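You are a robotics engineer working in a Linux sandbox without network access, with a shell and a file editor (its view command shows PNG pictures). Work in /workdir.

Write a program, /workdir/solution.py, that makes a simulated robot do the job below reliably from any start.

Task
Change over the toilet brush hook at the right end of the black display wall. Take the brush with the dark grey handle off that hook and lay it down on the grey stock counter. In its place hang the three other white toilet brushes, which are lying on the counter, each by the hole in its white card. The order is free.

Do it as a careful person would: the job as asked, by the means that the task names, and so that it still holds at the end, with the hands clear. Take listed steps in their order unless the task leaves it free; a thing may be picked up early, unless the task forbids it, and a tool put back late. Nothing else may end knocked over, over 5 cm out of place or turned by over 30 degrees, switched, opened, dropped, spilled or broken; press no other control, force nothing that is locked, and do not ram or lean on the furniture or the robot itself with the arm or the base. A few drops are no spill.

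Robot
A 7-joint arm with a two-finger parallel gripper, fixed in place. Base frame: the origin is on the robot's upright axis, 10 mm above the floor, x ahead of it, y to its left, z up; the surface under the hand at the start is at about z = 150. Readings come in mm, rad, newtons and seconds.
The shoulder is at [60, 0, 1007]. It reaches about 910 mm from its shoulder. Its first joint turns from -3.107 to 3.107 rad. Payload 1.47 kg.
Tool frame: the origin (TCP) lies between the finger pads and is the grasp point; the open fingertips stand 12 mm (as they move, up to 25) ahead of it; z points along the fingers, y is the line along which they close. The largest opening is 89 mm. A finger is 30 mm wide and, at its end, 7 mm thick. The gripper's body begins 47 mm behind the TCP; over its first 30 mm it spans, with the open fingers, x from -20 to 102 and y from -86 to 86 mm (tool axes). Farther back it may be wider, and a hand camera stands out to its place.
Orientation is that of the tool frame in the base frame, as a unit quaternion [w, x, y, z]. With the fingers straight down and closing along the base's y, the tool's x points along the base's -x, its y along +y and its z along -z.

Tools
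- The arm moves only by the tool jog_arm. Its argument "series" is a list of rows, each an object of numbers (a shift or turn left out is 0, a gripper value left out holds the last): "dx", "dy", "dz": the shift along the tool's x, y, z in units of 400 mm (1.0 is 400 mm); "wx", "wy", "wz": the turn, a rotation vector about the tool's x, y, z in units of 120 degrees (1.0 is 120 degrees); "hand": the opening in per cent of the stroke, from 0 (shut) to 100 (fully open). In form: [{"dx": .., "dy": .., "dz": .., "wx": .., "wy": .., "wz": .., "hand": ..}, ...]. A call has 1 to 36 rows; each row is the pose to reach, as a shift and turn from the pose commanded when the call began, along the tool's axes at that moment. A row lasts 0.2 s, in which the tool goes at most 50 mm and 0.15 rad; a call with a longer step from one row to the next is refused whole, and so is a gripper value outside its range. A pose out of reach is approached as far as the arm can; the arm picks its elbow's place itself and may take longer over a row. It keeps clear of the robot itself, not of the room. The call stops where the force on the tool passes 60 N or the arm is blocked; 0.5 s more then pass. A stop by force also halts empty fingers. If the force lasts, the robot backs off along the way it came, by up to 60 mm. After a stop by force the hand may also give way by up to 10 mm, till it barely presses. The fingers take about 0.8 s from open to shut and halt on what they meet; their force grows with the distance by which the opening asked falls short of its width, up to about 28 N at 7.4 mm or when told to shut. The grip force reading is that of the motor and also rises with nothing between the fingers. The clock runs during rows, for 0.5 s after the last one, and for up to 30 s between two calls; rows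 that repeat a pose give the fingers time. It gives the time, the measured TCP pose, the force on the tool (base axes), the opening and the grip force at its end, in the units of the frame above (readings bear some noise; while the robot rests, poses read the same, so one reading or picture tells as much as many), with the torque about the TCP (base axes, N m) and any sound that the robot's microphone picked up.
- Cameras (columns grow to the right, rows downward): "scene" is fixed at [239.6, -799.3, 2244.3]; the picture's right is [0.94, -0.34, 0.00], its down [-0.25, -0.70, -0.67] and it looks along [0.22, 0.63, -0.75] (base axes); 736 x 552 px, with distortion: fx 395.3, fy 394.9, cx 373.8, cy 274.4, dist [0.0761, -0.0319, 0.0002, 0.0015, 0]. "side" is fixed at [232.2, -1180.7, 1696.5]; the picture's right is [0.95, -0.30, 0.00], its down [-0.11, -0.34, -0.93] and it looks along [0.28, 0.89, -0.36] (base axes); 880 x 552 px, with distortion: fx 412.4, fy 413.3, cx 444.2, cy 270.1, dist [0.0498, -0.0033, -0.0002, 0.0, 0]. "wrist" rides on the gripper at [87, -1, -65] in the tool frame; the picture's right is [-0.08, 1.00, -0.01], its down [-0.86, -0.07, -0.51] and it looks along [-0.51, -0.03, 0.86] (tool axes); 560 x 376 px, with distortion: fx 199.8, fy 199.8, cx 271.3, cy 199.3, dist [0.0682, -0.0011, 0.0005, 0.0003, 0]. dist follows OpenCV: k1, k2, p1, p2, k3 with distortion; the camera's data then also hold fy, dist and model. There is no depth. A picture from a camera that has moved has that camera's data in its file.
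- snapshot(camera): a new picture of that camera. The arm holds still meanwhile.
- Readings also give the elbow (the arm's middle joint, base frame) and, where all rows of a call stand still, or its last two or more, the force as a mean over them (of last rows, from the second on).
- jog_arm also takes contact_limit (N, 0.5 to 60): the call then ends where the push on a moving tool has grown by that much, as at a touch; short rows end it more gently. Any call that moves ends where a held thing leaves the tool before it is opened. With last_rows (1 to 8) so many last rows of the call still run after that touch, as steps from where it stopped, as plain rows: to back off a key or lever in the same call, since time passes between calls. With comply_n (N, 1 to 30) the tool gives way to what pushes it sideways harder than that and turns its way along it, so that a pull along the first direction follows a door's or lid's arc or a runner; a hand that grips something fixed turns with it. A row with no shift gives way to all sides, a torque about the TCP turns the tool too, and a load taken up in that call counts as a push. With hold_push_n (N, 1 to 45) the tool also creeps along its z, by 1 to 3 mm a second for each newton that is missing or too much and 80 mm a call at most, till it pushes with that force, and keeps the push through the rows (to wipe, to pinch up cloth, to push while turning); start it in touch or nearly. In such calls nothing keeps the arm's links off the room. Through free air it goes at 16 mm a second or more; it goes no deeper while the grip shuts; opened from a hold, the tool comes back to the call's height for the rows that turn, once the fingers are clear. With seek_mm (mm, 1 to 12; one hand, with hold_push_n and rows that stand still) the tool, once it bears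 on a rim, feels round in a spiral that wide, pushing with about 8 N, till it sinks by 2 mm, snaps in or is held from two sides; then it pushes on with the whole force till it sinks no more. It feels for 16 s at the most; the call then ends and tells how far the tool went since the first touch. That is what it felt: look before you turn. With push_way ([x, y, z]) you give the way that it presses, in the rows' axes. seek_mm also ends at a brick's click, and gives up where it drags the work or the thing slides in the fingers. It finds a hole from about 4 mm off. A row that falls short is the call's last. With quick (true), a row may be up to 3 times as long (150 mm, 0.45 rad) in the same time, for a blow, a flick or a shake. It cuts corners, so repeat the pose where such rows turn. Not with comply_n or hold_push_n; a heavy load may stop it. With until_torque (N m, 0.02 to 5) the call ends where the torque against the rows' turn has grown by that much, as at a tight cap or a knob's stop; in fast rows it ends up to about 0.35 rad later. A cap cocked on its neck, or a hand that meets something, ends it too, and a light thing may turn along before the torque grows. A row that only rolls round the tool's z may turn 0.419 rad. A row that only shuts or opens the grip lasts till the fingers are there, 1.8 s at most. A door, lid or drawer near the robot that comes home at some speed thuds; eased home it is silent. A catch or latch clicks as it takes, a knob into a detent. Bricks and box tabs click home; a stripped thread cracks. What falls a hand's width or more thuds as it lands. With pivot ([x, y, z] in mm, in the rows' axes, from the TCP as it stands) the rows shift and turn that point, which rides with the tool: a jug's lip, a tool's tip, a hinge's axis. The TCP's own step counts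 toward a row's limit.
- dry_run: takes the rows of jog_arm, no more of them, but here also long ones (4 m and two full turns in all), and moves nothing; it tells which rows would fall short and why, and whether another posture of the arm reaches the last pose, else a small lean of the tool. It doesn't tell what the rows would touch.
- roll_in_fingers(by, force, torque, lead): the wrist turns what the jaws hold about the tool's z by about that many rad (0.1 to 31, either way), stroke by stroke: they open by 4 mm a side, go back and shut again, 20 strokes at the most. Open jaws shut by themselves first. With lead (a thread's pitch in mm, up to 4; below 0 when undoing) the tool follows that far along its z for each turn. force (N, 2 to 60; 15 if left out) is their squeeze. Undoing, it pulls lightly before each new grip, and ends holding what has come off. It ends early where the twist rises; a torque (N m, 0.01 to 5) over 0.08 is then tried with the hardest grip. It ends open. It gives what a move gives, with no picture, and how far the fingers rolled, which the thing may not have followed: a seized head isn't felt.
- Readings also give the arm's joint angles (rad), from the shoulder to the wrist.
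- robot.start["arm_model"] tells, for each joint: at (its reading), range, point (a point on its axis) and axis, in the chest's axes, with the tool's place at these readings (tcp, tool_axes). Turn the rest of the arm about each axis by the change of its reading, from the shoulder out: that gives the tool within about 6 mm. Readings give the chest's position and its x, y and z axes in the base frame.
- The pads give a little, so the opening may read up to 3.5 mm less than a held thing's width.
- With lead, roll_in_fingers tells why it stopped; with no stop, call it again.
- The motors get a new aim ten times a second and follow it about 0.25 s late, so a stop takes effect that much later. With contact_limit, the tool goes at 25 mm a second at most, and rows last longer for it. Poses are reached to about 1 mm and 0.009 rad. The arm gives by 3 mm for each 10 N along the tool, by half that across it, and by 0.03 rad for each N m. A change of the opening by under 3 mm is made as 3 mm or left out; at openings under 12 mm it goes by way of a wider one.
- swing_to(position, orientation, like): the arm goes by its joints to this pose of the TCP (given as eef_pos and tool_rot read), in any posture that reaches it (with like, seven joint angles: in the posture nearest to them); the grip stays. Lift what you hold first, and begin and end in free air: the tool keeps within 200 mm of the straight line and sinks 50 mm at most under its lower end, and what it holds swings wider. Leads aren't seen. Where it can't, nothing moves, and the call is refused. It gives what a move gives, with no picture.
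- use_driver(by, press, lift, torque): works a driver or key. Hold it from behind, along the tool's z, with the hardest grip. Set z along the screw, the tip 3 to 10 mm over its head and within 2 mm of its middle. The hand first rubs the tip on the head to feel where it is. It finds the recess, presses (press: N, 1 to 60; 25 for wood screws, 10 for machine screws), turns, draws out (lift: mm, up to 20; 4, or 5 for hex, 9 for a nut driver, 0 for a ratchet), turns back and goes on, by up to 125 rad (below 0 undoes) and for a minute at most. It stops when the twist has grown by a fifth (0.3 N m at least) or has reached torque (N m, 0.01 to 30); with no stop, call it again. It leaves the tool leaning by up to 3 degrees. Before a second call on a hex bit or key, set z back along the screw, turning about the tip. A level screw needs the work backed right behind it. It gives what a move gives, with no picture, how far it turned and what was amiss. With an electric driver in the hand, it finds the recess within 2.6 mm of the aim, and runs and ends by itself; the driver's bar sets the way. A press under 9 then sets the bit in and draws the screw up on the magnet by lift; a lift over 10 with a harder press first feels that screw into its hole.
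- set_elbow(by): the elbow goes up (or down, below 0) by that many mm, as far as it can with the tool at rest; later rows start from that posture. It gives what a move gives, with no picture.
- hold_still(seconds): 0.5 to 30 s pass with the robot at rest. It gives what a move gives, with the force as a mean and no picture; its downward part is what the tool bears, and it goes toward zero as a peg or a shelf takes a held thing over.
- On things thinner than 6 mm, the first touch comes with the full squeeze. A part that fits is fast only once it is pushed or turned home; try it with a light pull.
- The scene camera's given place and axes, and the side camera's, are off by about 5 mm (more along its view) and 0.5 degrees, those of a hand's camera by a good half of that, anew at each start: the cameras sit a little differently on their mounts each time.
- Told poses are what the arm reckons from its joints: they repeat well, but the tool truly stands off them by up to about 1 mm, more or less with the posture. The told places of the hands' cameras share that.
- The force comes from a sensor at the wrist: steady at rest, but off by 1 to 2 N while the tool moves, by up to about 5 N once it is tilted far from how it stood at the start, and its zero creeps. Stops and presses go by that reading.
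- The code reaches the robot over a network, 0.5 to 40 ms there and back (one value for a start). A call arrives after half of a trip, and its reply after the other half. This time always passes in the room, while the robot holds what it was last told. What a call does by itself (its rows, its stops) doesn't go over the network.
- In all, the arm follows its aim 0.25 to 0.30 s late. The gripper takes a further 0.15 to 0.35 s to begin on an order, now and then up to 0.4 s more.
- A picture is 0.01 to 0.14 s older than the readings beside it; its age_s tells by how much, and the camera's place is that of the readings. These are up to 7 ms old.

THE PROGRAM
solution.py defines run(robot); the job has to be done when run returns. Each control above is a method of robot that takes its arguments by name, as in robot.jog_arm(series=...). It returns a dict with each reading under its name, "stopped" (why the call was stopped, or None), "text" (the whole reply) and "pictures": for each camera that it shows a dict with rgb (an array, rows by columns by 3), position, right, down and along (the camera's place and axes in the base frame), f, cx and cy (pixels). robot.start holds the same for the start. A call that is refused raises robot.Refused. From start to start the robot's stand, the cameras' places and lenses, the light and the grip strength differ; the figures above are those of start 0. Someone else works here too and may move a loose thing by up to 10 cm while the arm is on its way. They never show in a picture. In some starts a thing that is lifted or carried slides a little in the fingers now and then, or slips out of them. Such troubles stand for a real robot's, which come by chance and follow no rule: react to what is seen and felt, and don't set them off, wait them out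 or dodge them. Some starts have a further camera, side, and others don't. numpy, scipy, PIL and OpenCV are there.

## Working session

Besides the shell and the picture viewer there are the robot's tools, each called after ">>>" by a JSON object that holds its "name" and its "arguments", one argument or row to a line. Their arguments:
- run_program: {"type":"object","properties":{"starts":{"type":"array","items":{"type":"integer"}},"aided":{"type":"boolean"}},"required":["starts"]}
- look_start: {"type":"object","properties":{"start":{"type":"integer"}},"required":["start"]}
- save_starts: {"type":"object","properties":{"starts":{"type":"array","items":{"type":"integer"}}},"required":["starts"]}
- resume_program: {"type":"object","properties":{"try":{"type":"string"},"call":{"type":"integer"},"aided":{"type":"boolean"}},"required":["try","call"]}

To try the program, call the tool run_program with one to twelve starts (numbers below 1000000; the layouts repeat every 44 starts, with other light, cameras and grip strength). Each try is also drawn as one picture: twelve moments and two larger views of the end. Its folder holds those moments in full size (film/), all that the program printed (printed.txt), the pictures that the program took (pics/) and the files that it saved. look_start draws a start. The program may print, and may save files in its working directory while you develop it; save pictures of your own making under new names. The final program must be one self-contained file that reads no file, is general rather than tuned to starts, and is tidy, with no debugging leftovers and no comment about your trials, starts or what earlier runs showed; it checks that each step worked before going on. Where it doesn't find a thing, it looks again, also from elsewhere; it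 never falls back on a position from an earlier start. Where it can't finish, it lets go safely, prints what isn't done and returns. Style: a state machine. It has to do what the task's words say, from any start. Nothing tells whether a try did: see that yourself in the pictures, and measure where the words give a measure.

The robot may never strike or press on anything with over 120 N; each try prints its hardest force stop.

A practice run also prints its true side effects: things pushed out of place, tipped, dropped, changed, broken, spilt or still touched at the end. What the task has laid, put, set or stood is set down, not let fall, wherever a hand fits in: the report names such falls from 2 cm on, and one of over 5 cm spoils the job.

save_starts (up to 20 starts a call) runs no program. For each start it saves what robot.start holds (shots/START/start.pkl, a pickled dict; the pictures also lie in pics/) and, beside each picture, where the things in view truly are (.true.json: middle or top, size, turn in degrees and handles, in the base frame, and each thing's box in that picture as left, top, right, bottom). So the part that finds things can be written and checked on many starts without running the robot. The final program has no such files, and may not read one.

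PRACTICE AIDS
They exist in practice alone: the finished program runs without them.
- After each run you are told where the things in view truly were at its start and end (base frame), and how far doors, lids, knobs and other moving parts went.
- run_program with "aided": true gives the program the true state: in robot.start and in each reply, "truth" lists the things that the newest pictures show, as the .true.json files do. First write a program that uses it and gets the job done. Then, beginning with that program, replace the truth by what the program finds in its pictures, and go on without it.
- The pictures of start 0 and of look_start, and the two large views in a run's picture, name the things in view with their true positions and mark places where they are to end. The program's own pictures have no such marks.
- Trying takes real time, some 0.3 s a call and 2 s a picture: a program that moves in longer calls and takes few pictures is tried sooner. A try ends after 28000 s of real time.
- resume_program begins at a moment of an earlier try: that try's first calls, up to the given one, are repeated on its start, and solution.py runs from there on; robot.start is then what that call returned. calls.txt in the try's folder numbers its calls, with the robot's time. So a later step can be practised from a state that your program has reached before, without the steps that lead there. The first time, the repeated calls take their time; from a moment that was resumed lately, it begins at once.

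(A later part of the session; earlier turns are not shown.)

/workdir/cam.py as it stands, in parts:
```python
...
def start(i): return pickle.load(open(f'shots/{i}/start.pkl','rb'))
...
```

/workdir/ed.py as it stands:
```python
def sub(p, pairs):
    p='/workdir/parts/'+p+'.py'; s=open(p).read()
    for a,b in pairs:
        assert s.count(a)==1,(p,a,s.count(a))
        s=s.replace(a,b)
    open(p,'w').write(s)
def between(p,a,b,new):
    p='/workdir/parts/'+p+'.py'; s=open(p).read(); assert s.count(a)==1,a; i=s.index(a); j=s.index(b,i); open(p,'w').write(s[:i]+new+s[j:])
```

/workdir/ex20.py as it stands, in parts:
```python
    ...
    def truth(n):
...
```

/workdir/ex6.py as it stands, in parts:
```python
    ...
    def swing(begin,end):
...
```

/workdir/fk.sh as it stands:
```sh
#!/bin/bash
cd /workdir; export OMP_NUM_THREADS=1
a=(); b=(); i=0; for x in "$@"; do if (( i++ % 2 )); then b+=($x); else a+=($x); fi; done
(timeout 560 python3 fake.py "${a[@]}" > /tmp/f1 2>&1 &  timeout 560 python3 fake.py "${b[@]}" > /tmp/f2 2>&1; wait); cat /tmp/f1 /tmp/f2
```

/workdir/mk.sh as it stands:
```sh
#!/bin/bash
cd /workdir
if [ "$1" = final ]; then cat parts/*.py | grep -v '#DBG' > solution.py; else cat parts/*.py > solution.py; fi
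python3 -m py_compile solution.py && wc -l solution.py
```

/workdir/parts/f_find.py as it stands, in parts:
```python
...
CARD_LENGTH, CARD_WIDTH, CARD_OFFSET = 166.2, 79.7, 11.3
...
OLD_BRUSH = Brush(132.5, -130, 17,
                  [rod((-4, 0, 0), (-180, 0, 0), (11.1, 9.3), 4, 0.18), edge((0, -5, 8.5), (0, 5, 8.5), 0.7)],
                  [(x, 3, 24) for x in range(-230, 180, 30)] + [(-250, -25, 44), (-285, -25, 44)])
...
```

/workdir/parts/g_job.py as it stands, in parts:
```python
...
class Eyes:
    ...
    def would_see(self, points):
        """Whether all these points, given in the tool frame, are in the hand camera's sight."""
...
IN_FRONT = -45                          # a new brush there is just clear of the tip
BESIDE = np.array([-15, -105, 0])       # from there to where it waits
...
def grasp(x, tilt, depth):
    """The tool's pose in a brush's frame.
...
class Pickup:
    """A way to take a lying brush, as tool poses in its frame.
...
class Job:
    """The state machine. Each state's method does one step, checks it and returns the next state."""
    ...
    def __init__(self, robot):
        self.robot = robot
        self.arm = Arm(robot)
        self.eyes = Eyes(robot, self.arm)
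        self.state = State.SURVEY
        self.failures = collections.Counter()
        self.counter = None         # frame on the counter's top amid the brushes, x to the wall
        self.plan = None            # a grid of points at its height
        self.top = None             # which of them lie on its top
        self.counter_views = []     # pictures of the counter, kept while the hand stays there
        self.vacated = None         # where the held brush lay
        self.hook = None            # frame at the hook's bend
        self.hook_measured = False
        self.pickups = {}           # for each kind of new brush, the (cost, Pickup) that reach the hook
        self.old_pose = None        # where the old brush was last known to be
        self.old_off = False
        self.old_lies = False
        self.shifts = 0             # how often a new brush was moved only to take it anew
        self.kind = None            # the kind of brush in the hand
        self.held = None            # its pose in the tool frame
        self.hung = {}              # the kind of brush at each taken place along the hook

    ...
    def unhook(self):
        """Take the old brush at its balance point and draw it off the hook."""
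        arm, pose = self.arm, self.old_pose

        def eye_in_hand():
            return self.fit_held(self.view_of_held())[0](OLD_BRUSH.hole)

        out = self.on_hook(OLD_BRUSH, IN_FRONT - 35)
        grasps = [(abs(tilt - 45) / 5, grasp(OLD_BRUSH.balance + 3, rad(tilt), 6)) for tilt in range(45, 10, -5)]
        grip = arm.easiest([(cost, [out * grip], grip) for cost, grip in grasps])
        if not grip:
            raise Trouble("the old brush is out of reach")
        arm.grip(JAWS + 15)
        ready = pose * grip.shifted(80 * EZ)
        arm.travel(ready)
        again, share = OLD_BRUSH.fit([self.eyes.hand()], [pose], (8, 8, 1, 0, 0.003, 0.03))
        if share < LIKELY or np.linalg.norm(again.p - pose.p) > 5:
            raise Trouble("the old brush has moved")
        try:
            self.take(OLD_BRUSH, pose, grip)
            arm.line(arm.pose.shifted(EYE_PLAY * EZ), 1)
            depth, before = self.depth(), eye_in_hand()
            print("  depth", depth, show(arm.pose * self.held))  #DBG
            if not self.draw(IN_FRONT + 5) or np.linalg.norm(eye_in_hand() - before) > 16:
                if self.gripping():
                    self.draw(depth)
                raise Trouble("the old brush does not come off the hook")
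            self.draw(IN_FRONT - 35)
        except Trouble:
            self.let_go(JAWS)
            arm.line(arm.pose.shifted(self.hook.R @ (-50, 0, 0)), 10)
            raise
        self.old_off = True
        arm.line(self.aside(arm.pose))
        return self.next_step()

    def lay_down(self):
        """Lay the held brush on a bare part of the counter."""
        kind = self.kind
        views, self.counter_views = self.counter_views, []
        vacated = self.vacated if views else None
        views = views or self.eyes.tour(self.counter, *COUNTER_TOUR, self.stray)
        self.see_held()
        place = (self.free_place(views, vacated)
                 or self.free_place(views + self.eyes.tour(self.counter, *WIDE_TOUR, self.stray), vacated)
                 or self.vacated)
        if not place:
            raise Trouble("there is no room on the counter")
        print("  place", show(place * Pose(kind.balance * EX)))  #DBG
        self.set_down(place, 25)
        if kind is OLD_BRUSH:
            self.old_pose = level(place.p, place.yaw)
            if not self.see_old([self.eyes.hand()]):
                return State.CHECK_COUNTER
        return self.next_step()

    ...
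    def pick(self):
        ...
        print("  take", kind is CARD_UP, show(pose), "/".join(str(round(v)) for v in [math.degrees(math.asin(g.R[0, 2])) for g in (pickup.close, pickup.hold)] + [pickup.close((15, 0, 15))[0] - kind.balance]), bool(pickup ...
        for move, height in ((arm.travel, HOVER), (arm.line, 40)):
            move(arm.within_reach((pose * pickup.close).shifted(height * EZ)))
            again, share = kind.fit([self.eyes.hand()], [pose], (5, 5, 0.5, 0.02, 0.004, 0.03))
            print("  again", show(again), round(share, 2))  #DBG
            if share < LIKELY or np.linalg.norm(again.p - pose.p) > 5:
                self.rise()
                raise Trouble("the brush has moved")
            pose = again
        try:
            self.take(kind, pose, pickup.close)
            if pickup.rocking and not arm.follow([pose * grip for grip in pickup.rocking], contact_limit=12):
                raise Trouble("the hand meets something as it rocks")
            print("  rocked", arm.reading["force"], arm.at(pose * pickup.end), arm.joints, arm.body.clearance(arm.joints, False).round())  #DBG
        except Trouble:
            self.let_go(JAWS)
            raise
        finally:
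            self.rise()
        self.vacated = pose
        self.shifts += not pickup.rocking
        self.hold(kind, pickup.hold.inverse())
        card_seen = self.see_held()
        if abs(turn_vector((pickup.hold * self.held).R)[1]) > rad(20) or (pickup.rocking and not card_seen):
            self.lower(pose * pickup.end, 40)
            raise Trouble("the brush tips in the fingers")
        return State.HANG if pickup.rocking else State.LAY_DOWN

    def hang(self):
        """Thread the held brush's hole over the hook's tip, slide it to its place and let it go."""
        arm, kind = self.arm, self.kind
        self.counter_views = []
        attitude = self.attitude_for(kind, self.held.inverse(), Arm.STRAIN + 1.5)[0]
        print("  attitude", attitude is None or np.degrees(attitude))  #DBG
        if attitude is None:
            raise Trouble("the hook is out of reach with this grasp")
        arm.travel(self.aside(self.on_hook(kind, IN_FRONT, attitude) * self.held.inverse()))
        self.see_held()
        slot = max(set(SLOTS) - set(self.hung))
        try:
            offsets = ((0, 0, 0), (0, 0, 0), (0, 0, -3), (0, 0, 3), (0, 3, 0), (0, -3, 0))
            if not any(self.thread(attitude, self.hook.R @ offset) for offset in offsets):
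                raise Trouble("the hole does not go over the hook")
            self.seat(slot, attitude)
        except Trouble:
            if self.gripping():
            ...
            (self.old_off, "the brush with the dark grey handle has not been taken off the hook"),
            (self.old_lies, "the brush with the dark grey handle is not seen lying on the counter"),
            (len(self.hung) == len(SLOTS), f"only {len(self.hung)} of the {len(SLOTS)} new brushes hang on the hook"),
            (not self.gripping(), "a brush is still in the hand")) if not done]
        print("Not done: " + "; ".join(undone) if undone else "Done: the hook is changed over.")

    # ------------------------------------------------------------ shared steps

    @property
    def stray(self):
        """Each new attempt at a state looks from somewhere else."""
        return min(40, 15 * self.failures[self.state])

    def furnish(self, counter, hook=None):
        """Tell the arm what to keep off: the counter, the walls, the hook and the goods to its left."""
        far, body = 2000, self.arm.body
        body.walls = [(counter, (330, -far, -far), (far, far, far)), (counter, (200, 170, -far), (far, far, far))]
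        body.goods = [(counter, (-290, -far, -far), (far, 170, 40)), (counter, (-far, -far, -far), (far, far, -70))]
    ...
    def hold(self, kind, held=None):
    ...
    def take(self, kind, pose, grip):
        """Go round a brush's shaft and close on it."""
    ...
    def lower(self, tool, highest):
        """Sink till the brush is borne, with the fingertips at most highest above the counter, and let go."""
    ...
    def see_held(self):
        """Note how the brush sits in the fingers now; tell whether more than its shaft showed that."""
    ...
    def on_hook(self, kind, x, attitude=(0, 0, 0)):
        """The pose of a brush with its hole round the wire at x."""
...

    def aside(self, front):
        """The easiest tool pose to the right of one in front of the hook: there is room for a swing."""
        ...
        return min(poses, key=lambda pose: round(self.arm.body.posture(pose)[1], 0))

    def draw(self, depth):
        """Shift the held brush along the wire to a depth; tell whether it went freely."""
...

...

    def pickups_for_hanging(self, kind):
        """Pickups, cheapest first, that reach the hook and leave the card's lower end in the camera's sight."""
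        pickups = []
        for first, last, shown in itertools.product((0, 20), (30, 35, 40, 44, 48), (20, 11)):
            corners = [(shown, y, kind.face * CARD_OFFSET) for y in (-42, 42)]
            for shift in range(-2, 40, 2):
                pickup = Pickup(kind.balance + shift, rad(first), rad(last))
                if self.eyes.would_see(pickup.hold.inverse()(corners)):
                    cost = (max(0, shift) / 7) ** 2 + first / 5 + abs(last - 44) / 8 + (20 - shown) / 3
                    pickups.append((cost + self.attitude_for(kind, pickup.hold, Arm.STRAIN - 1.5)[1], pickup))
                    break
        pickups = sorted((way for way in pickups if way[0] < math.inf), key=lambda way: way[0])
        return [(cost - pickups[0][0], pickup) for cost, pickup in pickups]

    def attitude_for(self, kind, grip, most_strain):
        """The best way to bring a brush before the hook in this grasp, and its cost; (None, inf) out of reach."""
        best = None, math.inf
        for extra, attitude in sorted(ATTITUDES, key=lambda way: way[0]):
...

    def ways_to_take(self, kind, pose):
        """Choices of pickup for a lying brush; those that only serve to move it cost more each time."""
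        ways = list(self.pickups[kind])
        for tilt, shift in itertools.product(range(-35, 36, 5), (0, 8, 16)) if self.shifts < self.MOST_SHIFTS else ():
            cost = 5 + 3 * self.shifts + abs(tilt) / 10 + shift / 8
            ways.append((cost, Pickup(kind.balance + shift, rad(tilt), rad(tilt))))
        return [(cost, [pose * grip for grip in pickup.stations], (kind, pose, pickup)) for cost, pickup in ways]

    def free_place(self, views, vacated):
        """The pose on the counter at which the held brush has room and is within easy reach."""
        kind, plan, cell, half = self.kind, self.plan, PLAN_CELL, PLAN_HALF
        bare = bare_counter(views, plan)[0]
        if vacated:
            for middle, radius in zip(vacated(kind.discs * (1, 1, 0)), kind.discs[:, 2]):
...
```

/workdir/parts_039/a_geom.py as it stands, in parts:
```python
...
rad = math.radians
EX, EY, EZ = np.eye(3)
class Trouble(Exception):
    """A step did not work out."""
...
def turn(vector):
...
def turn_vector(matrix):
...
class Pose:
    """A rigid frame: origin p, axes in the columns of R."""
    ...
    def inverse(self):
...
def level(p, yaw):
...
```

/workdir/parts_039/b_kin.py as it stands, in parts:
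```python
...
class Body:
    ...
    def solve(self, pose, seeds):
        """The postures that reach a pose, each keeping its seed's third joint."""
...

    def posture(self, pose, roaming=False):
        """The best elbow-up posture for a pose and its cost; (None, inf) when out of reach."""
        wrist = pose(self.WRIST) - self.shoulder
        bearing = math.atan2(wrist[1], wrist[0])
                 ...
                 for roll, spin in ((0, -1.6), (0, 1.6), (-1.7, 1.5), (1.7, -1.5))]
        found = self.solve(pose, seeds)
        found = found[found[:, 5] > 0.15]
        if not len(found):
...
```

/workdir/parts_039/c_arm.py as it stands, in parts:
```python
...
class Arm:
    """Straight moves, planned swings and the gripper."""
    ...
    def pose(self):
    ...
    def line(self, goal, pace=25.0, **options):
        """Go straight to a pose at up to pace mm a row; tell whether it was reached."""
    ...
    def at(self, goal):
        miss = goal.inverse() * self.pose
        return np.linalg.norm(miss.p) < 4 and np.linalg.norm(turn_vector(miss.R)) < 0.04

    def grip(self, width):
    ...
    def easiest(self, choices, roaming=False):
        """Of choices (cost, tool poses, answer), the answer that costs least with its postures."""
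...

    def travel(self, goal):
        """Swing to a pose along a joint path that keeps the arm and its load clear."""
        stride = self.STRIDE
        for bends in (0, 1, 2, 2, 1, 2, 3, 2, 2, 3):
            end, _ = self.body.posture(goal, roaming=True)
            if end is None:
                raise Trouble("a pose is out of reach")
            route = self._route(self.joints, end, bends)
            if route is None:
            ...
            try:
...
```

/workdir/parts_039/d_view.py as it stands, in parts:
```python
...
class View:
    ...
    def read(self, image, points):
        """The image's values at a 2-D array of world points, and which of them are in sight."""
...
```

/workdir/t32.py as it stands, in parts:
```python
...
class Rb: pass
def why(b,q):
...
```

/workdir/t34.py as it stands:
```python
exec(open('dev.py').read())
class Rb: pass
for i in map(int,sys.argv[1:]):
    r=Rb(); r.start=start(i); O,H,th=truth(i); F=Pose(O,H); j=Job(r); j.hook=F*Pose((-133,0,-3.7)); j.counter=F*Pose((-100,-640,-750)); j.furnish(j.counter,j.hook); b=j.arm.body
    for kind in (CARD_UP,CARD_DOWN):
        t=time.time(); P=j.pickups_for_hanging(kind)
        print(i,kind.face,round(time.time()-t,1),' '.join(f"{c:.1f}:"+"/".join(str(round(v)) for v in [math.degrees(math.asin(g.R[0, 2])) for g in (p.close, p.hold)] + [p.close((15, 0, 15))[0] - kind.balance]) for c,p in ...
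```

```bash
cd /workdir && cat > /tmp/e.py <<'E'
import sys; sys.path.insert(0,'/workdir')
from ed import *
between('g_job','    def pickups_for_hanging(self, kind):','    def attitude_for(','''    def pickups_for_hanging(self, kind):
        """Pickups, cheapest first, that reach the hook and leave the card's lower end in the camera's sight."""
        pickups = []
        for first, last in itertools.product((0, 20), (30, 35, 40, 44, 48)):
            lengths = [11, 20]      # of the card's part in sight: the least, and enough
            for shift in range(-2, 40, 2):
                pickup = Pickup(kind.balance + shift, rad(first), rad(last))
                shown = [x for x in lengths if self.eyes.would_see(
                    pickup.hold.inverse()([(x, y, kind.face * CARD_OFFSET) for y in (-42, 42)]))]
                if shown:
                    cost = (max(0, shift) / 7) ** 2 + first / 5 + abs(last - 44) / 8 + (20 - shown[-1]) / 3
                    pickups.append((cost + self.attitude_for(kind, pickup.hold, Arm.STRAIN - 1.5)[1], pickup))
                    lengths = lengths[len(shown):]
        pickups = sorted((way for way in pickups if way[0] < math.inf), key=lambda way: way[0])
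        return [(cost - pickups[0][0], pickup) for cost, pickup in pickups]

''')
between('g_job','    def ways_to_take(self, kind, pose):','    def free_place(','''    def ways_to_take(self, kind, pose):
        """Choices of pickup for a lying brush. Those that failed or only serve to move it cost more each time."""
        ways = list(self.pickups[kind])
        for tilt, shift in itertools.product(range(-35, 36, 5), (6, -2, 14)) if self.shifts < self.MOST_SHIFTS else ():
            cost = 5 + 3 * self.shifts + abs(tilt) / 10 + abs(shift - 6) / 8
            ways.append((cost, Pickup(kind.balance + shift, rad(tilt), rad(tilt))))
        choices = []
        for cost, pickup in ways:
            cost += 4 * sum((pose * pickup.end).near(flop, 7, 0.05) for flop in self.flops)
            choices.append((cost, [pose * grip for grip in pickup.stations], (kind, pose, pickup)))
        return choices

''')
sub('a_geom',[("""    @property
    def yaw(self):""","""    def near(self, other, distance, angle):
        miss = other.inverse() * self
        return np.linalg.norm(miss.p) < distance and np.linalg.norm(turn_vector(miss.R)) < angle

    @property
    def yaw(self):""")])
sub('c_arm',[("""        miss = goal.inverse() * self.pose
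        return np.linalg.norm(miss.p) < 4 and np.linalg.norm(turn_vector(miss.R)) < 0.04
""","""        return self.pose.near(goal, 4, 0.04)
""")])
sub('g_job',[
("""        self.old_pose = None        # where""","""        self.flops = []             # the last tool pose of each pickup that failed
        self.old_pose = None        # where"""),
("""            pose = again
        try:
            self.take(kind, pose, pickup.close)""","""            pose = again
        self.flops.append(pose * pickup.end)
        try:
            self.take(kind, pose, pickup.close)"""),
("""            raise Trouble("the brush tips in the fingers")
""","""            raise Trouble("the brush tips in the fingers")
        self.flops.pop()
"""),
("""        self.see_held()
        self.lower(place * self.held.inverse(), highest)
""","""        self.see_held()
        if self.arm.body.posture(place * self.held.inverse())[1] > 2 * Arm.STRAIN:
            raise Trouble("the brush has shifted in the fingers, and its place is out of reach")
        self.lower(place * self.held.inverse(), highest)
"""),
])
E
python3 /tmp/e.py; ./mk.sh; python3 t34.py 0 6; ./fk.sh 6 38 4 37 0 5 16 22 26 29 31 24
```

```text
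1469 solution.py
0 1 0.6 0.0:0/44/-2 1.6:0/48/-2 1.8:0/40/10 2.8:0/40/0 4.4:20/44/-6 4.5:20/40/2 6.3:0/35/12 6.8:20/48/-6 6.8:20/40/-6
0 -1 0.5 0.0:0/40/-2 0.1:0/44/-2 0.6:0/35/-2 1.7:0/48/-2 2.5:0/30/8 4.0:20/40/-6 4.2:0/30/0 4.6:20/44/-6 4.6:20/35/-6
6 1 2.7 0.0:0/44/-2 0.2:0/48/-2 0.8:0/40/-2 1.3:0/35/2 4.3:0/35/-2 4.8:20/44/-6 5.9:20/40/-6 5.9:0/30/12 6.1:20/48/-6
6 -1 2.1 0.0:0/44/-2 1.3:0/40/-2 1.5:0/48/-2 2.2:0/35/-2 5.0:0/30/-2 5.4:20/44/-6 5.8:20/40/-6 8.1:20/35/-6
#6 hung 0 swing 29 jog 93 strain 0.0 calls 212 pics 53 path 85 vias 17 cpu 40  []
     UNHOOK: the old brush is out of reach
#4 hung 3 swing 11 jog 11 strain 3.4 calls 339 pics 80 path 87 vias 16 cpu 38 0/44/6 0/0/6 0/44/6 0/0/6 0/40/-2 [' 10.  0.']
#0 hung 3 swing 15 jog 15 strain 4.2 calls 294 pics 80 path 71 vias 13 cpu 22 0/44/-2 0/0/6 0/44/-2 -10/-10/6 0/40/-2 []
     VIA 2 lack 2 off 0.65 [15. 48.] [ 0.34 -0.61  0.3   2.36 -2.43  1.07  2.43] [-1.9  -0.52  0.6   2.06  2.14  2.26 -1.43]
#16 hung 3 swing 18 jog 18 strain 4.0 calls 296 pics 80 path 72 vias 10 cpu 20 0/40/2 0/0/6 0/40/2 -25/-25/6 0/40/-2 []
#26 hung 3 swing 12 jog 12 strain 4.3 calls 311 pics 80 path 71 vias 12 cpu 22 0/48/12 0/0/6 0/48/12 -15/-15/6 0/44/-2 []
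#31 hung 3 swing 11 jog 12 strain 1.9 calls 284 pics 80 path 75 vias 12 cpu 29 0/48/6 0/0/6 0/48/6 0/0/6 0/44/-2 [' 13. 10.']
#38 hung 3 swing 16 jog 21 strain 3.3 calls 344 pics 80 path 93 vias 16 cpu 32 0/48/18 0/0/6 0/48/18 0/0/6 0/44/8 []
#37 hung 3 swing -3 jog -3 strain 1.2 calls 320 pics 80 path 82 vias 22 cpu 29 0/48/12 0/0/6 0/48/12 0/0/6 0/44/-2 []
       TIGHT jog -3 [-0.74 -0.43  0.    2.48  1.17  0.67 -1.59] None
     !swing clearance -3 HANG k 0 box 2 sphere 18 [ 160. -558. -569.] 22 call 114
     !swing clearance 4 HANG k 0 box 2 sphere 18 [ 164. -554. -574.] 18 call 115
#5 hung 3 swing 12 jog 12 strain 3.6 calls 297 pics 80 path 74 vias 13 cpu 23 0/44/-2 0/0/6 0/44/-2 -15/-15/6 0/44/-2 []
#22 hung 3 swing 12 jog 12 strain 4.4 calls 300 pics 80 path 72 vias 13 cpu 22 0/48/8 0/0/6 0/48/8 -20/-20/6 0/44/-2 [' 16.  0.', ' 16.  0.']
#29 hung 3 swing 14 jog 18 strain 4.0 calls 308 pics 80 path 69 vias 12 cpu 21 0/40/-2 0/0/6 0/40/-2 -15/-15/6 0/40/-2 []
#24 hung 3 swing 4 jog 21 strain 4.3 calls 338 pics 80 path 85 vias 14 cpu 27 0/48/8 0/0/6 0/48/8 0/0/6 0/40/2 [' 16.  0.', ' 16.  0.']
     !swing clearance 4 SURVEY k 0 box 6 sphere 11 [-136.  -88. -364.] 4 call 1
     VIA 2 lack 0 off 0.57 [16. 56.] [ 0.83 -0.72  0.    2.49 -2.58  1.3   2.24] [-1.62 -0.4   0.6   1.82 -0.03  1.29  0.61]
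```

```bash
cd /workdir && cat > t35.py <<'E'
exec(open('t32.py').read().split('for i in map')[0])
for i in map(int,sys.argv[1:]):
    r=Rb(); r.start=start(i); O,H,th=truth(i); F=Pose(O,H); j=Job(r); j.hook=F*Pose((-133,0,-3.7)); j.counter=F*Pose((-100,-640,-750)); j.furnish(j.counter,j.hook); b=j.arm.body
    print(i)
    for tw in (0,8,16):
      o=''
      for t in (45,40,35,30,25,20):
        G=Pose(R=turn(rad(tw)*EX))*grasp(-127,rad(t),6)
        q,c=b.posture(j.on_hook(OLD_BRUSH,IN_FRONT-35)*G); q2,c2=b.posture(j.on_hook(OLD_BRUSH,IN_FRONT-10)*G); o+=f' | {t}: {c:.1f}/{c2:.1f} {why(b,q).split()[0]}'
      print(' ',tw,o)
E
python3 t35.py 6 4 31 0 38
```

```text
6
  0  | 45: 21.1/16.8 wall4:8=-24 | 40: 12.3/12.2 wall4:8=-8 | 35: 6.3/5.5 mast0:7=8 | 30: 9.8/2.6 mast0:7=-1 | 25: 13.9/4.5 mast0:7=-9 | 20: 18.6/6.8 mast0:7=-16
  8  | 45: 19.6/15.2 wall4:8=-21 | 40: 11.3/11.0 wall4:8=-5 | 35: 4.8/4.8 wall4:8=12 | 30: 3.8/1.0 mast0:7=16 | 25: 5.9/0.9 mast0:7=11 | 20: 8.7/1.8 mast0:7=5
  16  | 45: 11.9/8.7 wall4:8=-7 | 40: 6.1/5.7 wall4:8=8 | 35: 1.9/1.9 wall4:8=24 | 30: 0.5/0.1 mast0:8=36 | 25: 1.9/0.0 mast0:8=24 | 20: 4.1/0.2 mast0:8=15
4
  0  | 45: 23.2/17.9 wall4:8=-24 | 40: 13.9/13.2 wall4:8=-8 | 35: 6.5/6.2 wall4:8=10 | 30: 1.8/1.5 wall4:8=29 | 25: 0.8/0.2 mast0:7=37 | 20: 1.0/0.1 mast0:7=34
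  8  | 45: 22.1/16.9 wall4:8=-21 | 40: 13.3/12.3 wall4:8=-5 | 35: 6.7/5.8 wall4:8=12 | 30: 2.7/1.7 wall4:8=31 | 25: 1.7/1.0 wall4:8=51 | 20: 1.3/1.0 mast0:8=49
  16  | 45: 15.0/10.4 wall4:8=-7 | 40: 9.4/7.2 wall4:8=8 | 35: 5.5/3.4 wall4:8=24 | 30: 3.8/2.0 wall4:8=42 | 25: 3.7/2.1 wall4:8=61 | 20: 3.5/2.1 mast0:8=58
31
  0  | 45: 21.1/16.8 wall4:8=-24 | 40: 12.4/12.2 wall4:8=-8 | 35: 5.5/5.5 wall4:8=10 | 30: 1.2/1.2 wall4:8=29 | 25: 1.1/0.1 mast0:7=30 | 20: 2.3/0.1 mast0:7=23
  8  | 45: 19.6/15.2 wall4:8=-21 | 40: 11.3/11.0 wall4:8=-5 | 35: 4.8/4.8 wall4:8=12 | 30: 0.9/0.9 wall4:8=31 | 25: 0.1/0.0 mast0:7=43 | 20: 0.4/0.0 mast0:7=37
  16  | 45: 11.9/8.5 wall4:8=-7 | 40: 6.1/5.7 wall4:8=8 | 35: 1.9/1.9 wall4:8=24 | 30: 0.0/0.0 wall4:8=42 | 25: 0.0/0.0 mast0:6=47 | 20: 0.0/0.0 mast0:7=48
0
  0  | 45: 21.4/16.9 wall4:8=-24 | 40: 12.6/12.2 wall4:8=-8 | 35: 5.6/5.5 wall4:8=10 | 30: 1.2/1.2 wall4:8=29 | 25: 0.0/0.0 wall4:8=49 | 20: 0.0/0.0 wall4:8=70
  8  | 45: 20.2/15.5 wall4:8=-21 | 40: 11.7/11.1 wall4:8=-5 | 35: 5.0/4.8 wall4:8=12 | 30: 0.9/0.9 wall4:8=31 | 25: 0.0/0.0 wall4:8=51 | 20: 0.0/0.0 wall4:8=71
  16  | 45: 13.6/10.1 wall4:8=-7 | 40: 6.9/6.5 wall4:8=8 | 35: 2.2/2.0 wall4:8=24 | 30: 0.1/0.0 wall4:8=42 | 25: 0.0/0.0 wall4:8=61 | 20: 0.1/0.0 wall4:8=81
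38
  0  | 45: 22.4/17.7 wall4:8=-24 | 40: 13.6/13.2 wall4:8=-8 | 35: 6.4/6.1 wall4:8=10 | 30: 1.7/1.5 wall4:8=29 | 25: 0.4/0.1 mast0:7=42 | 20: 0.5/0.0 mast0:7=38
  8  | 45: 22.0/16.6 wall4:8=-21 | 40: 13.1/12.3 wall4:8=-5 | 35: 6.2/5.6 wall4:8=12 | 30: 1.9/1.4 wall4:8=31 | 25: 0.7/0.4 mast0:6=45 | 20: 0.6/0.3 mast0:6=43
  16  | 45: 14.5/10.3 wall4:8=-7 | 40: 8.3/7.0 wall4:8=8 | 35: 3.9/2.8 wall4:8=24 | 30: 2.1/0.8 wall4:8=42 | 25: 2.3/1.3 wall4:8=61 | 20: 2.1/1.2 mast0:8=65
```

```bash
cd /workdir && cat > /tmp/e.py <<'E'
import sys; sys.path.insert(0,'/workdir')
from ed import *
sub('g_job',[
("""        out = self.on_hook(OLD_BRUSH, IN_FRONT - 35)
        grasps = [(abs(tilt - 45) / 5, grasp(OLD_BRUSH.balance + 3, rad(tilt), 6)) for tilt in range(45, 10, -5)]
        grip = arm.easiest([(cost, [out * grip], grip) for cost, grip in grasps])
""","""        choices = []
        for tilt, twist in itertools.product((30, 25, 20), (0, 8, 16)):
            grip = Pose(R=turn(rad(twist) * EX)) * grasp(OLD_BRUSH.balance + 3, rad(tilt), 11)
            choices.append(((30 - tilt + twist) / 4, [self.on_hook(OLD_BRUSH, IN_FRONT - 15) * grip], grip))
        grip = arm.easiest(choices)
"""),
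("            self.draw(IN_FRONT - 35)","            self.draw(IN_FRONT - 15)"),
])
E
python3 /tmp/e.py; ./mk.sh; ./fk.sh $(seq 0 21) | cut -c1-170
```

```text
1471 solution.py
#0 hung 3 swing 14 jog 14 strain 4.2 calls 301 pics 80 path 71 vias 14 cpu 25 0/44/-2 0/0/6 0/44/-2 -10/-10/6 0/40/-2 []
#2 hung 3 swing 12 jog 12 strain 3.1 calls 302 pics 80 path 79 vias 15 cpu 25 0/48/4 0/0/6 0/48/14 0/0/6 0/44/-2 [' 16.  0.']
#4 hung 3 swing 14 jog 14 strain 3.1 calls 338 pics 80 path 87 vias 16 cpu 43 0/44/6 0/0/6 0/44/6 0/0/6 0/40/-2 [' 10.  0.']
#6 hung 3 swing 10 jog 9 strain 3.8 calls 282 pics 80 path 76 vias 12 cpu 35 0/44/-2 0/0/6 0/44/-2 0/0/6 0/44/-2 [' 10. 15.', ' 10. 15.', ' 10. 15.']
     !swing clearance 10 CHECK_HOOK k 5 box 6 sphere 14 [-167.  -62. -253.] 10 call 266
#8 hung 3 swing 11 jog 14 strain 1.4 calls 316 pics 80 path 85 vias 15 cpu 23 0/48/16 0/0/6 0/48/16 0/0/6 0/44/8 []
#10 hung 3 swing 14 jog 14 strain 4.2 calls 340 pics 80 path 88 vias 19 cpu 32 0/48/8 0/0/6 0/48/8 0/0/6 0/40/2 [' 16.  0.', ' 16.  0.']
     VIA 2 lack 3 off 1.19 [16. 55.] [ 0.78 -0.74  0.    2.49 -2.56  1.3   2.21] [-1.66 -0.39  0.6   1.81 -0.04  1.3   0.64]
     VIA 2 lack 32 off 1.49 [16. 55.] [ 0.78 -0.74  0.    2.49 -2.56  1.3   2.21] [-1.66 -0.39  0.6   1.81 -0.04  1.3   0.64]
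     VIA 2 lack 0 off 1.02 [16. 55.] [ 0.78 -0.74  0.    2.49 -2.56  1.3   2.21] [-1.66 -0.39  0.6   1.81 -0.04  1.3   0.64]
#12 hung 3 swing 14 jog 14 strain 4.3 calls 314 pics 80 path 74 vias 13 cpu 23 0/40/-2 0/0/6 0/40/-2 0/0/6 0/40/-2 []
#14 hung 3 swing 12 jog 12 strain 3.4 calls 319 pics 80 path 79 vias 16 cpu 29 0/48/6 0/0/6 0/48/6 -10/-10/6 0/44/-2 [' 16.  0.', ' 16.  0.']
     VIA 2 lack 0 off 1.08 [ 9. 44.] [-1.55 -0.12  0.    2.21  1.21  0.69 -1.66] [ 0.45 -0.97  0.    2.59 -2.13  1.56  1.63]
     VIA 2 lack 1 off 0.89 [ 7. 49.] [ 0.12 -0.62  0.    2.44 -2.54  1.28  2.27] [-1.66 -0.53  0.    2.18  1.98  1.73 -1.59]
#16 hung 3 swing 14 jog 14 strain 4.0 calls 294 pics 80 path 72 vias 11 cpu 23 0/40/2 0/0/6 0/40/2 -25/-25/6 0/40/-2 []
#18 hung 3 swing 14 jog 14 strain 3.9 calls 302 pics 80 path 71 vias 11 cpu 22 0/44/-2 0/0/6 0/44/-2 -5/-5/6 0/40/-2 []
#20 hung 3 swing 9 jog 12 strain 1.1 calls 294 pics 80 path 77 vias 14 cpu 23 0/48/8 0/0/6 0/48/8 0/0/6 0/44/-2 [' 16.  0.', ' 16.  0.']
     !swing clearance 9 CHECK_HOOK k 6 box 6 sphere 14 [-167.  -61. -243.] 9 call 266
#1 hung 3 swing 12 jog 12 strain 1.0 calls 318 pics 80 path 82 vias 15 cpu 25 0/48/6 0/0/6 0/48/6 0/0/6 0/44/-2 [' 16.  0.', ' 16.  0.']
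#3 hung 3 swing 12 jog 14 strain 2.6 calls 312 pics 80 path 73 vias 14 cpu 26 0/44/6 0/0/6 0/44/6 0/0/6 0/40/-2 []
     VIA 2 lack 0 off 1.08 [ 9. 45.] [-1.21 -0.3   0.    2.38  1.02  0.46 -1.32] [ 0.54 -0.52  0.    2.31 -2.1   1.7   1.75]
#5 hung 3 swing -3 jog -3 strain 3.6 calls 302 pics 80 path 75 vias 15 cpu 27 0/44/-2 0/0/6 0/44/-2 -15/-15/6 0/44/-2 []
       TIGHT jog -3 [-0.27 -0.72  0.    2.42 -2.34  0.98  2.18] None
     !swing clearance -3 LAY_DOWN k 0 box 3 sphere 8 [-423.  -65. -393.] 48 call 53
     VIA 2 lack 0 off 0.8 [11. 37.] [-1.54  0.03  0.    2.05  1.05  0.59 -1.45] [ 0.44 -0.81 -0.3   2.5  -2.34  1.55  1.75]
     !swing clearance 4 CHECK_HOOK k 5 box 6 sphere 14 [-162.  -58. -255.] 4 call 279
#7 hung 3 swing 11 jog 12 strain 3.6 calls 298 pics 80 path 75 vias 14 cpu 25 0/48/12 0/0/6 0/48/12 0/0/6 0/44/-2 []
#9 hung 3 swing 12 jog 14 strain 4.2 calls 331 pics 80 path 80 vias 17 cpu 27 0/44/10 0/0/6 0/44/10 0/0/6 0/40/-2 []
     VIA 2 lack 0 off 1.05 [18. 57.] [ 0.1  -0.53  0.    2.36 -2.5   1.34  2.21] [-1.43 -0.29  0.    1.82 -0.37  1.37  1.01]
     VIA 2 lack 35 off 1.29 [15. 65.] [ 0.14 -0.57  0.    2.39 -2.42  1.31  2.16] [-1.82 -0.54  0.    2.14  1.82  1.94 -1.51]
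     VIA 2 lack 31 off 1.32 [15. 65.] [ 0.14 -0.57  0.    2.39 -2.42  1.31  2.16] [-1.82 -0.54  0.    2.14  1.82  1.94 -1.51]
#11 hung 3 swing 14 jog 14 strain 3.9 calls 324 pics 80 path 80 vias 15 cpu 26 0/48/8 0/0/6 0/48/8 -5/-5/6 0/44/2 [' 16.  0.', ' 16.  0.']
#13 hung 3 swing 14 jog 14 strain 3.8 calls 330 pics 80 path 78 vias 16 cpu 26 0/44/0 0/0/6 0/44/0 0/0/6 0/40/-2 []
     VIA 2 lack 8 off 1.65 [ 8. 39.] [-1.62 -0.29  0.    2.32  1.03  0.69 -1.48] [ 0.48 -0.85  0.    2.52 -2.1   1.69  1.62]
     VIA 2 lack 0 off 0.66 [12. 49.] [ 0.14 -0.55  0.    2.37 -2.49  1.34  2.19] [-1.42 -0.33  0.    1.82 -0.36  1.4   0.99]
     VIA 2 lack 3 off 1.18 [15. 61.] [ 0.18 -0.58  0.    2.37 -2.41  1.3   2.12] [-1.85 -0.58  0.    2.15  1.84  1.98 -1.46]
#15 hung 3 swing 14 jog 14 strain 4.1 calls 337 pics 80 path 78 vias 13 cpu 22 0/48/24 0/0/6 0/48/24 0/0/6 0/48/6 [' 16.  0.']
     VIA 2 lack 0 off 1.01 [12. 47.] [ 0.27 -0.55  0.    2.38 -2.56  1.38  2.23] [-1.58 -0.49  0.    2.15  2.    2.05 -1.45]
#17 hung 3 swing 13 jog 14 strain 3.7 calls 330 pics 80 path 76 vias 18 cpu 30 0/48/8 0/0/6 0/48/8 0/0/6 0/40/0 [' 16.  0.', ' 16.  0.']
     VIA 2 lack 140 off 2.53 [ 8. 46.] [-1.57 -0.23  0.    2.32  1.21  0.68 -1.66] [ 0.59 -0.9   0.    2.57 -2.12  1.73  1.58]
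     VIA 2 lack 1 off 1.09 [ 8. 46.] [-1.57 -0.23  0.    2.32  1.21  0.68 -1.66] [ 0.59 -0.9   0.    2.57 -2.12  1.73  1.58]
     VIA 2 lack 0 off 0.84 [16. 49.] [ 0.16 -0.56  0.    2.41 -2.57  1.39  2.25] [-1.39 -0.32  0.    1.84 -0.36  1.37  0.98]
     VIA 2 lack 44 off 1.33 [17. 65.] [ 0.23 -0.62  0.    2.41 -2.41  1.3   2.12] [-1.82 -0.53  0.    2.14  1.82  2.01 -1.49]
     VIA 2 lack 1 off 0.96 [17. 65.] [ 0.23 -0.62  0.    2.41 -2.41  1.3   2.12] [-1.82 -0.53  0.    2.14  1.82  2.01 -1.49]
#19 hung 3 swing -17 jog -17 strain 3.3 calls 301 pics 80 path 72 vias 15 cpu 27 0/40/-2 0/0/6 0/40/-2 -15/-15/6 0/40/-2 []
       TIGHT jog -17 [-0.3  -0.91  0.    2.42 -2.73  0.51  2.67] None
     !swing clearance -17 LAY_DOWN k 0 box 6 sphere 29 [-204. -126. -373.] 71 call 54
     !swing clearance -5 LAY_DOWN k 0 box 6 sphere 30 [-170. -147. -391.] 68 call 55
     VIA 2 lack 0 off 0.74 [ 8. 52.] [-1.44 -0.07  0.    2.1   0.88  0.67 -1.33] [ 0.3  -0.85  0.    2.48 -2.06  1.4   1.72]
#21 hung 3 swing 7 jog 7 strain 2.5 calls 332 pics 72 path 86 vias 25 cpu 38 0/40/-2 0/35/8 0/0/6 0/44/-2 []
     VIA 2 lack 1 off 1.78 [ 7. 32.] [-1.02 -0.41  0.    2.38  0.88  0.86 -1.46] [ 2.23 -0.96 -0.3   2.59 -2.44  2.39  1.13]
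     !swing clearance 7 HANG k 0 box 2 sphere 18 [ 165. -558. -574.] 17 call 130
```

```bash
cd /workdir && ./fk.sh $(seq 22 43) | cut -c1-170
```

```text
#22 hung 3 swing 12 jog 12 strain 4.4 calls 299 pics 80 path 72 vias 14 cpu 23 0/48/8 0/0/6 0/48/8 -20/-20/6 0/44/-2 [' 16.  0.', ' 16.  0.']
#24 hung 3 swing 4 jog 14 strain 4.3 calls 352 pics 80 path 85 vias 14 cpu 28 0/48/8 0/0/6 0/48/8 0/0/6 0/40/2 [' 16.  0.', ' 16.  0.']
     !swing clearance 4 SURVEY k 0 box 6 sphere 11 [-136.  -88. -364.] 4 call 1
#26 hung 3 swing 10 jog 12 strain 4.3 calls 308 pics 80 path 72 vias 13 cpu 24 0/48/12 0/0/6 0/48/12 -15/-15/6 0/44/-2 []
#28 hung 3 swing 12 jog 12 strain 0.9 calls 312 pics 80 path 81 vias 15 cpu 23 0/48/10 0/0/6 0/48/10 0/0/6 0/44/-2 [' 16.  0.', ' 16.  0.']
#30 hung 3 swing 14 jog 14 strain 4.2 calls 317 pics 80 path 74 vias 14 cpu 25 0/48/6 0/0/6 0/48/6 0/0/6 0/40/0 [' 16.  0.', ' 16.  0.']
     VIA 2 lack 0 off 1.08 [ 8. 44.] [-1.28 -0.22  0.    2.32  1.25  0.51 -1.58] [ 0.51 -0.66  0.    2.41 -2.13  1.65  1.74]
#32 hung 3 swing -5 jog -5 strain 4.4 calls 301 pics 80 path 72 vias 15 cpu 25 0/48/8 0/0/6 0/48/8 -20/-20/6 0/44/-2 [' 16.  0.', ' 16.  0.']
       TIGHT jog -5 [-0.26 -0.75  0.    2.44 -2.34  0.96  2.17] None
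     !swing clearance -5 LAY_DOWN k 0 box 3 sphere 8 [-423.  -65. -393.] 48 call 54
     !swing clearance 9 LAY_DOWN k 0 box 6 sphere 12 [-223.  -74. -286.] 63 call 55
     VIA 2 lack 0 off 0.93 [ 9. 37.] [-1.53  0.05  0.    2.04  1.22  0.59 -1.6 ] [-0.   -0.81  0.    2.48 -2.19  1.3   1.87]
#34 hung 3 swing 13 jog 13 strain 4.0 calls 311 pics 80 path 77 vias 13 cpu 21 0/48/20 0/0/6 0/48/20 0/0/6 0/48/2 [' 16.  0.']
#36 hung 3 swing 14 jog 14 strain 3.8 calls 296 pics 80 path 73 vias 16 cpu 25 0/48/22 0/0/6 0/48/22 -15/-15/6 0/48/4 [' 16.  0.']
     VIA 2 lack 0 off 0.73 [ 9. 46.] [-1.38 -0.04  0.    2.11  1.21  0.57 -1.57] [ 0.19 -0.75  0.    2.43 -2.23  1.38  1.85]
     VIA 2 lack 0 off 0.68 [10. 56.] [ 0.05 -0.41  0.    2.28 -2.64  1.33  2.39] [-1.49 -0.32  0.    2.02  1.97  1.93 -1.55]
#38 hung 3 swing 14 jog 14 strain 3.3 calls 345 pics 80 path 92 vias 17 cpu 30 0/48/18 0/0/6 0/48/18 0/0/6 0/44/8 []
#40 hung 3 swing 12 jog 14 strain 0.6 calls 324 pics 80 path 85 vias 19 cpu 25 0/48/2 0/0/6 0/48/2 0/0/6 0/40/-2 [' 16.  0.', ' 16.  0.']
     VIA 2 lack 31 off 1.34 [13. 52.] [ 0.44 -0.54  0.3   2.38 -2.48  1.32  2.37] [-1.61 -0.52  0.6   1.91  0.02  1.33  0.67]
     VIA 2 lack 0 off 0.76 [13. 52.] [ 0.44 -0.54  0.3   2.38 -2.48  1.32  2.37] [-1.61 -0.52  0.6   1.91  0.02  1.33  0.67]
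     VIA 2 lack 0 off 1.01 [13. 52.] [ 0.44 -0.54  0.3   2.38 -2.48  1.32  2.37] [-1.61 -0.52  0.6   1.91  0.02  1.33  0.67]
#42 hung 3 swing 14 jog 14 strain 4.3 calls 293 pics 80 path 74 vias 12 cpu 19 0/48/0 0/0/6 0/48/0 -5/-5/6 0/40/-2 [' 16.  0.', ' 16.  0.']
#23 hung 3 swing 12 jog 12 strain 3.5 calls 296 pics 80 path 73 vias 13 cpu 21 0/48/10 0/0/6 0/48/10 -5/-5/6 0/44/-2 [' 16.  0.', ' 16.  0.']
#25 hung 3 swing 14 jog 14 strain 2.3 calls 312 pics 80 path 81 vias 15 cpu 23 0/40/0 0/0/6 0/40/0 0/0/6 0/40/-2 []
#27 hung 3 swing 14 jog 14 strain 4.4 calls 302 pics 80 path 72 vias 13 cpu 23 0/40/-2 0/0/6 0/40/-2 -10/-10/6 0/40/-2 []
#29 hung 3 swing 14 jog 14 strain 3.4 calls 307 pics 80 path 71 vias 13 cpu 23 0/40/-2 0/0/6 0/40/-2 -15/-15/6 0/40/-2 []
#31 hung 3 swing 12 jog 12 strain 1.9 calls 283 pics 80 path 75 vias 12 cpu 30 0/48/6 0/0/6 0/48/6 0/0/6 0/44/-2 [' 13. 10.']
#33 hung 3 swing 11 jog 14 strain 4.0 calls 292 pics 80 path 76 vias 13 cpu 22 0/44/4 0/0/6 0/44/4 0/0/6 0/40/-2 []
#35 hung 3 swing 14 jog 14 strain 3.7 calls 303 pics 80 path 72 vias 17 cpu 26 0/40/-2 0/0/6 0/40/-2 -10/-10/6 0/40/-2 []
     VIA 2 lack 0 off 0.8 [ 8. 52.] [-1.48 -0.07  0.    2.12  0.89  0.6  -1.29] [ 0.17 -0.74  0.    2.43 -2.07  1.42  1.78]
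     VIA 2 lack 15 off 1.57 [15. 59.] [-0.02 -0.43  0.    2.26 -2.51  1.21  2.3 ] [-1.62 -0.41  0.    2.05  1.81  1.77 -1.59]
     VIA 2 lack 0 off 0.73 [15. 59.] [-0.02 -0.43  0.    2.26 -2.51  1.21  2.3 ] [-1.62 -0.41  0.    2.05  1.81  1.77 -1.59]
#37 hung 3 swing -3 jog -3 strain 1.2 calls 331 pics 80 path 83 vias 23 cpu 29 0/48/12 0/0/6 0/48/12 0/0/6 0/44/-2 []
       TIGHT jog -3 [-0.74 -0.43  0.    2.48  1.17  0.67 -1.59] None
     !swing clearance -3 HANG k 0 box 2 sphere 18 [ 160. -558. -569.] 22 call 116
     !swing clearance 5 HANG k 0 box 2 sphere 18 [ 165. -559. -552.] 17 call 117
     !swing clearance 9 CHECK_HOOK k 8 box 6 sphere 14 [-167.  -57. -229.] 9 call 297
#39 hung 3 swing 14 jog 14 strain 4.2 calls 295 pics 80 path 75 vias 15 cpu 22 0/44/8 0/0/6 0/44/8 -5/-5/6 0/40/-2 []
#41 hung 3 swing 10 jog 12 strain 3.3 calls 291 pics 80 path 78 vias 12 cpu 20 0/48/8 0/0/6 0/48/8 -5/-5/6 0/44/-2 [' 16.  0.', ' 16.  0.']
#43 hung 3 swing 14 jog 14 strain 3.5 calls 293 pics 80 path 73 vias 13 cpu 20 0/44/10 0/0/6 0/44/10 -5/-5/6 0/40/-2 []
```

```bash
cd /workdir && cat > /tmp/e.py <<'E'
import sys; sys.path.insert(0,'/workdir')
from ed import *
sub('b_kin',[
('''    def posture(self, pose, roaming=False):
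        """The best elbow-up posture for a pose and its cost; (None, inf) when out of reach."""
''','''    def posture(self, pose, roaming=False, like=None):
        """The best elbow-up posture for a pose, or the one like another, and its cost; (None, inf) out of reach."""
'''),
("        found = self.solve(pose, seeds)\n","        found = self.solve(pose, seeds if like is None else like)\n")])
sub('c_arm',[
("    def travel(self, goal):","    def travel(self, goal, like=None):"),
("""        stride = self.STRIDE
        for bends in (0, 1, 2, 2, 1, 2, 3, 2, 2, 3):
            end, _ = self.body.posture(goal, roaming=True)
            if end is None:
                raise Trouble("a pose is out of reach")
""","""        end, _ = self.body.posture(goal, True, like)
        if end is None:
            raise Trouble("a pose is out of reach")
        stride = self.STRIDE
        for bends in (0, 1, 2, 2, 1, 2, 3, 2, 2, 3):
""")])
between('g_job','    def aside(self, front):','    def draw(','''    def aside(self, front, joints):
        """From a tool pose and posture before the hook, the easiest pose to the right: there is room for a swing."""
        poses = [level(front.p + self.hook.R @ BESIDE, rad(yaw)) * Pose(R=front.R) for yaw in (-20, -10, 0, 10)]
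        return min(poses, key=lambda pose: round(self.arm.body.posture(pose, like=joints)[1], 0))

''')
sub('g_job',[
("""        self.old_off = True
        arm.line(self.aside(arm.pose))""","""        self.old_off = True
        arm.line(self.aside(arm.pose, arm.joints))"""),
("""                arm.line(self.aside(arm.pose))""","""                arm.line(self.aside(arm.pose, arm.joints))"""),
("""        arm.travel(self.aside(self.on_hook(kind, IN_FRONT, attitude) * self.held.inverse()))
""","""        front = self.on_hook(kind, IN_FRONT, attitude) * self.held.inverse()
        joints = arm.body.posture(front)[0]
        arm.travel(self.aside(front, joints), like=joints)
"""),
])
E
python3 /tmp/e.py; ./mk.sh; ./fk.sh $(seq 0 21) | grep -v "VIA 2 lack [0-9] " | cut -c1-150
```

```text
1473 solution.py
#0 hung 3 swing 14 jog 14 strain 4.2 calls 301 pics 80 path 71 vias 14 cpu 22 0/44/-2 0/0/6 0/44/-2 -10/-10/6 0/40/-2 []
#2 hung 3 swing 12 jog 12 strain 3.1 calls 302 pics 80 path 79 vias 15 cpu 21 0/48/4 0/0/6 0/48/14 0/0/6 0/44/-2 [' 16.  0.']
#4 hung 3 swing 14 jog 14 strain 3.1 calls 338 pics 80 path 87 vias 16 cpu 36 0/44/6 0/0/6 0/44/6 0/0/6 0/40/-2 [' 10.  0.']
#6 hung 3 swing 9 jog 12 strain 3.8 calls 287 pics 80 path 78 vias 12 cpu 30 0/44/-2 0/0/6 0/44/-2 0/0/6 0/44/-2 [' 10. 15.', ' 10. 15.', ' 10. 15.']
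     !swing clearance 9 CHECK_HOOK k 5 box 6 sphere 14 [-166.  -63. -252.] 9 call 270
#8 hung 3 swing 11 jog 14 strain 1.4 calls 316 pics 80 path 85 vias 15 cpu 21 0/48/16 0/0/6 0/48/16 0/0/6 0/44/8 []
#10 hung 3 swing 14 jog 14 strain 6.0 calls 329 pics 80 path 85 vias 16 cpu 29 0/48/8 0/0/6 0/48/8 0/0/6 0/40/2 [' 16.  0.', ' 16.  0.']
#12 hung 3 swing 14 jog 14 strain 4.3 calls 314 pics 80 path 74 vias 13 cpu 24 0/40/-2 0/0/6 0/40/-2 0/0/6 0/40/-2 []
#14 hung 3 swing 12 jog 12 strain 3.4 calls 319 pics 80 path 79 vias 16 cpu 29 0/48/6 0/0/6 0/48/6 -10/-10/6 0/44/-2 [' 16.  0.', ' 16.  0.']
#16 hung 3 swing 14 jog 14 strain 4.0 calls 294 pics 80 path 72 vias 11 cpu 24 0/40/2 0/0/6 0/40/2 -25/-25/6 0/40/-2 []
#18 hung 3 swing 14 jog 14 strain 3.9 calls 302 pics 80 path 71 vias 11 cpu 24 0/44/-2 0/0/6 0/44/-2 -5/-5/6 0/40/-2 []
#20 hung 3 swing 9 jog 12 strain 1.1 calls 294 pics 80 path 77 vias 14 cpu 25 0/48/8 0/0/6 0/48/8 0/0/6 0/44/-2 [' 16.  0.', ' 16.  0.']
     !swing clearance 9 CHECK_HOOK k 6 box 6 sphere 14 [-167.  -61. -243.] 9 call 266
#1 hung 3 swing 12 jog 12 strain 1.0 calls 318 pics 80 path 82 vias 15 cpu 21 0/48/6 0/0/6 0/48/6 0/0/6 0/44/-2 [' 16.  0.', ' 16.  0.']
#3 hung 3 swing 12 jog 14 strain 2.6 calls 312 pics 80 path 73 vias 14 cpu 23 0/44/6 0/0/6 0/44/6 0/0/6 0/40/-2 []
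#5 hung 3 swing 11 jog 12 strain 3.6 calls 300 pics 80 path 73 vias 15 cpu 23 0/44/-2 0/0/6 0/44/-2 -15/-15/6 0/44/-2 []
#7 hung 3 swing 12 jog 12 strain 3.6 calls 302 pics 80 path 75 vias 14 cpu 20 0/48/12 0/0/6 0/48/12 0/0/6 0/44/-2 []
#9 hung 3 swing 12 jog 14 strain 4.2 calls 331 pics 80 path 80 vias 17 cpu 23 0/44/10 0/0/6 0/44/10 0/0/6 0/40/-2 []
     VIA 2 lack 35 off 1.29 [15. 65.] [ 0.14 -0.57  0.    2.39 -2.42  1.31  2.16] [-1.82 -0.54  0.    2.14  1.82  1.94 -1.51]
     VIA 2 lack 31 off 1.32 [15. 65.] [ 0.14 -0.57  0.    2.39 -2.42  1.31  2.16] [-1.82 -0.54  0.    2.14  1.82  1.94 -1.51]
#11 hung 3 swing 14 jog 14 strain 3.9 calls 327 pics 80 path 79 vias 15 cpu 23 0/48/8 0/0/6 0/48/8 -5/-5/6 0/44/2 [' 16.  0.', ' 16.  0.']
#13 hung 3 swing 14 jog 14 strain 3.8 calls 330 pics 80 path 78 vias 16 cpu 26 0/44/0 0/0/6 0/44/0 0/0/6 0/40/-2 []
#15 hung 3 swing 14 jog 14 strain 4.1 calls 337 pics 80 path 78 vias 13 cpu 22 0/48/24 0/0/6 0/48/24 0/0/6 0/48/6 [' 16.  0.']
#17 hung 3 swing 13 jog 14 strain 3.7 calls 331 pics 80 path 76 vias 18 cpu 30 0/48/8 0/0/6 0/48/8 0/0/6 0/40/0 [' 16.  0.', ' 16.  0.']
     VIA 2 lack 140 off 2.53 [ 8. 46.] [-1.57 -0.23  0.    2.32  1.21  0.68 -1.66] [ 0.59 -0.9   0.    2.57 -2.12  1.73  1.58]
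     VIA 2 lack 44 off 1.33 [17. 65.] [ 0.23 -0.62  0.    2.41 -2.41  1.3   2.12] [-1.82 -0.53  0.    2.14  1.82  2.01 -1.49]
#19 hung 3 swing 14 jog 14 strain 3.3 calls 300 pics 80 path 71 vias 15 cpu 28 0/40/-2 0/0/6 0/40/-2 -15/-15/6 0/40/-2 []
#21 hung 3 swing 7 jog 7 strain 2.0 calls 321 pics 72 path 84 vias 24 cpu 40 0/40/-2 0/35/8 0/0/6 0/44/-2 []
     !swing clearance 7 HANG k 0 box 2 sphere 18 [ 165. -558. -574.] 17 call 130
     !swing clearance 9 CHECK_HOOK k 7 box 6 sphere 14 [-167.  -59. -238.] 9 call 289
```

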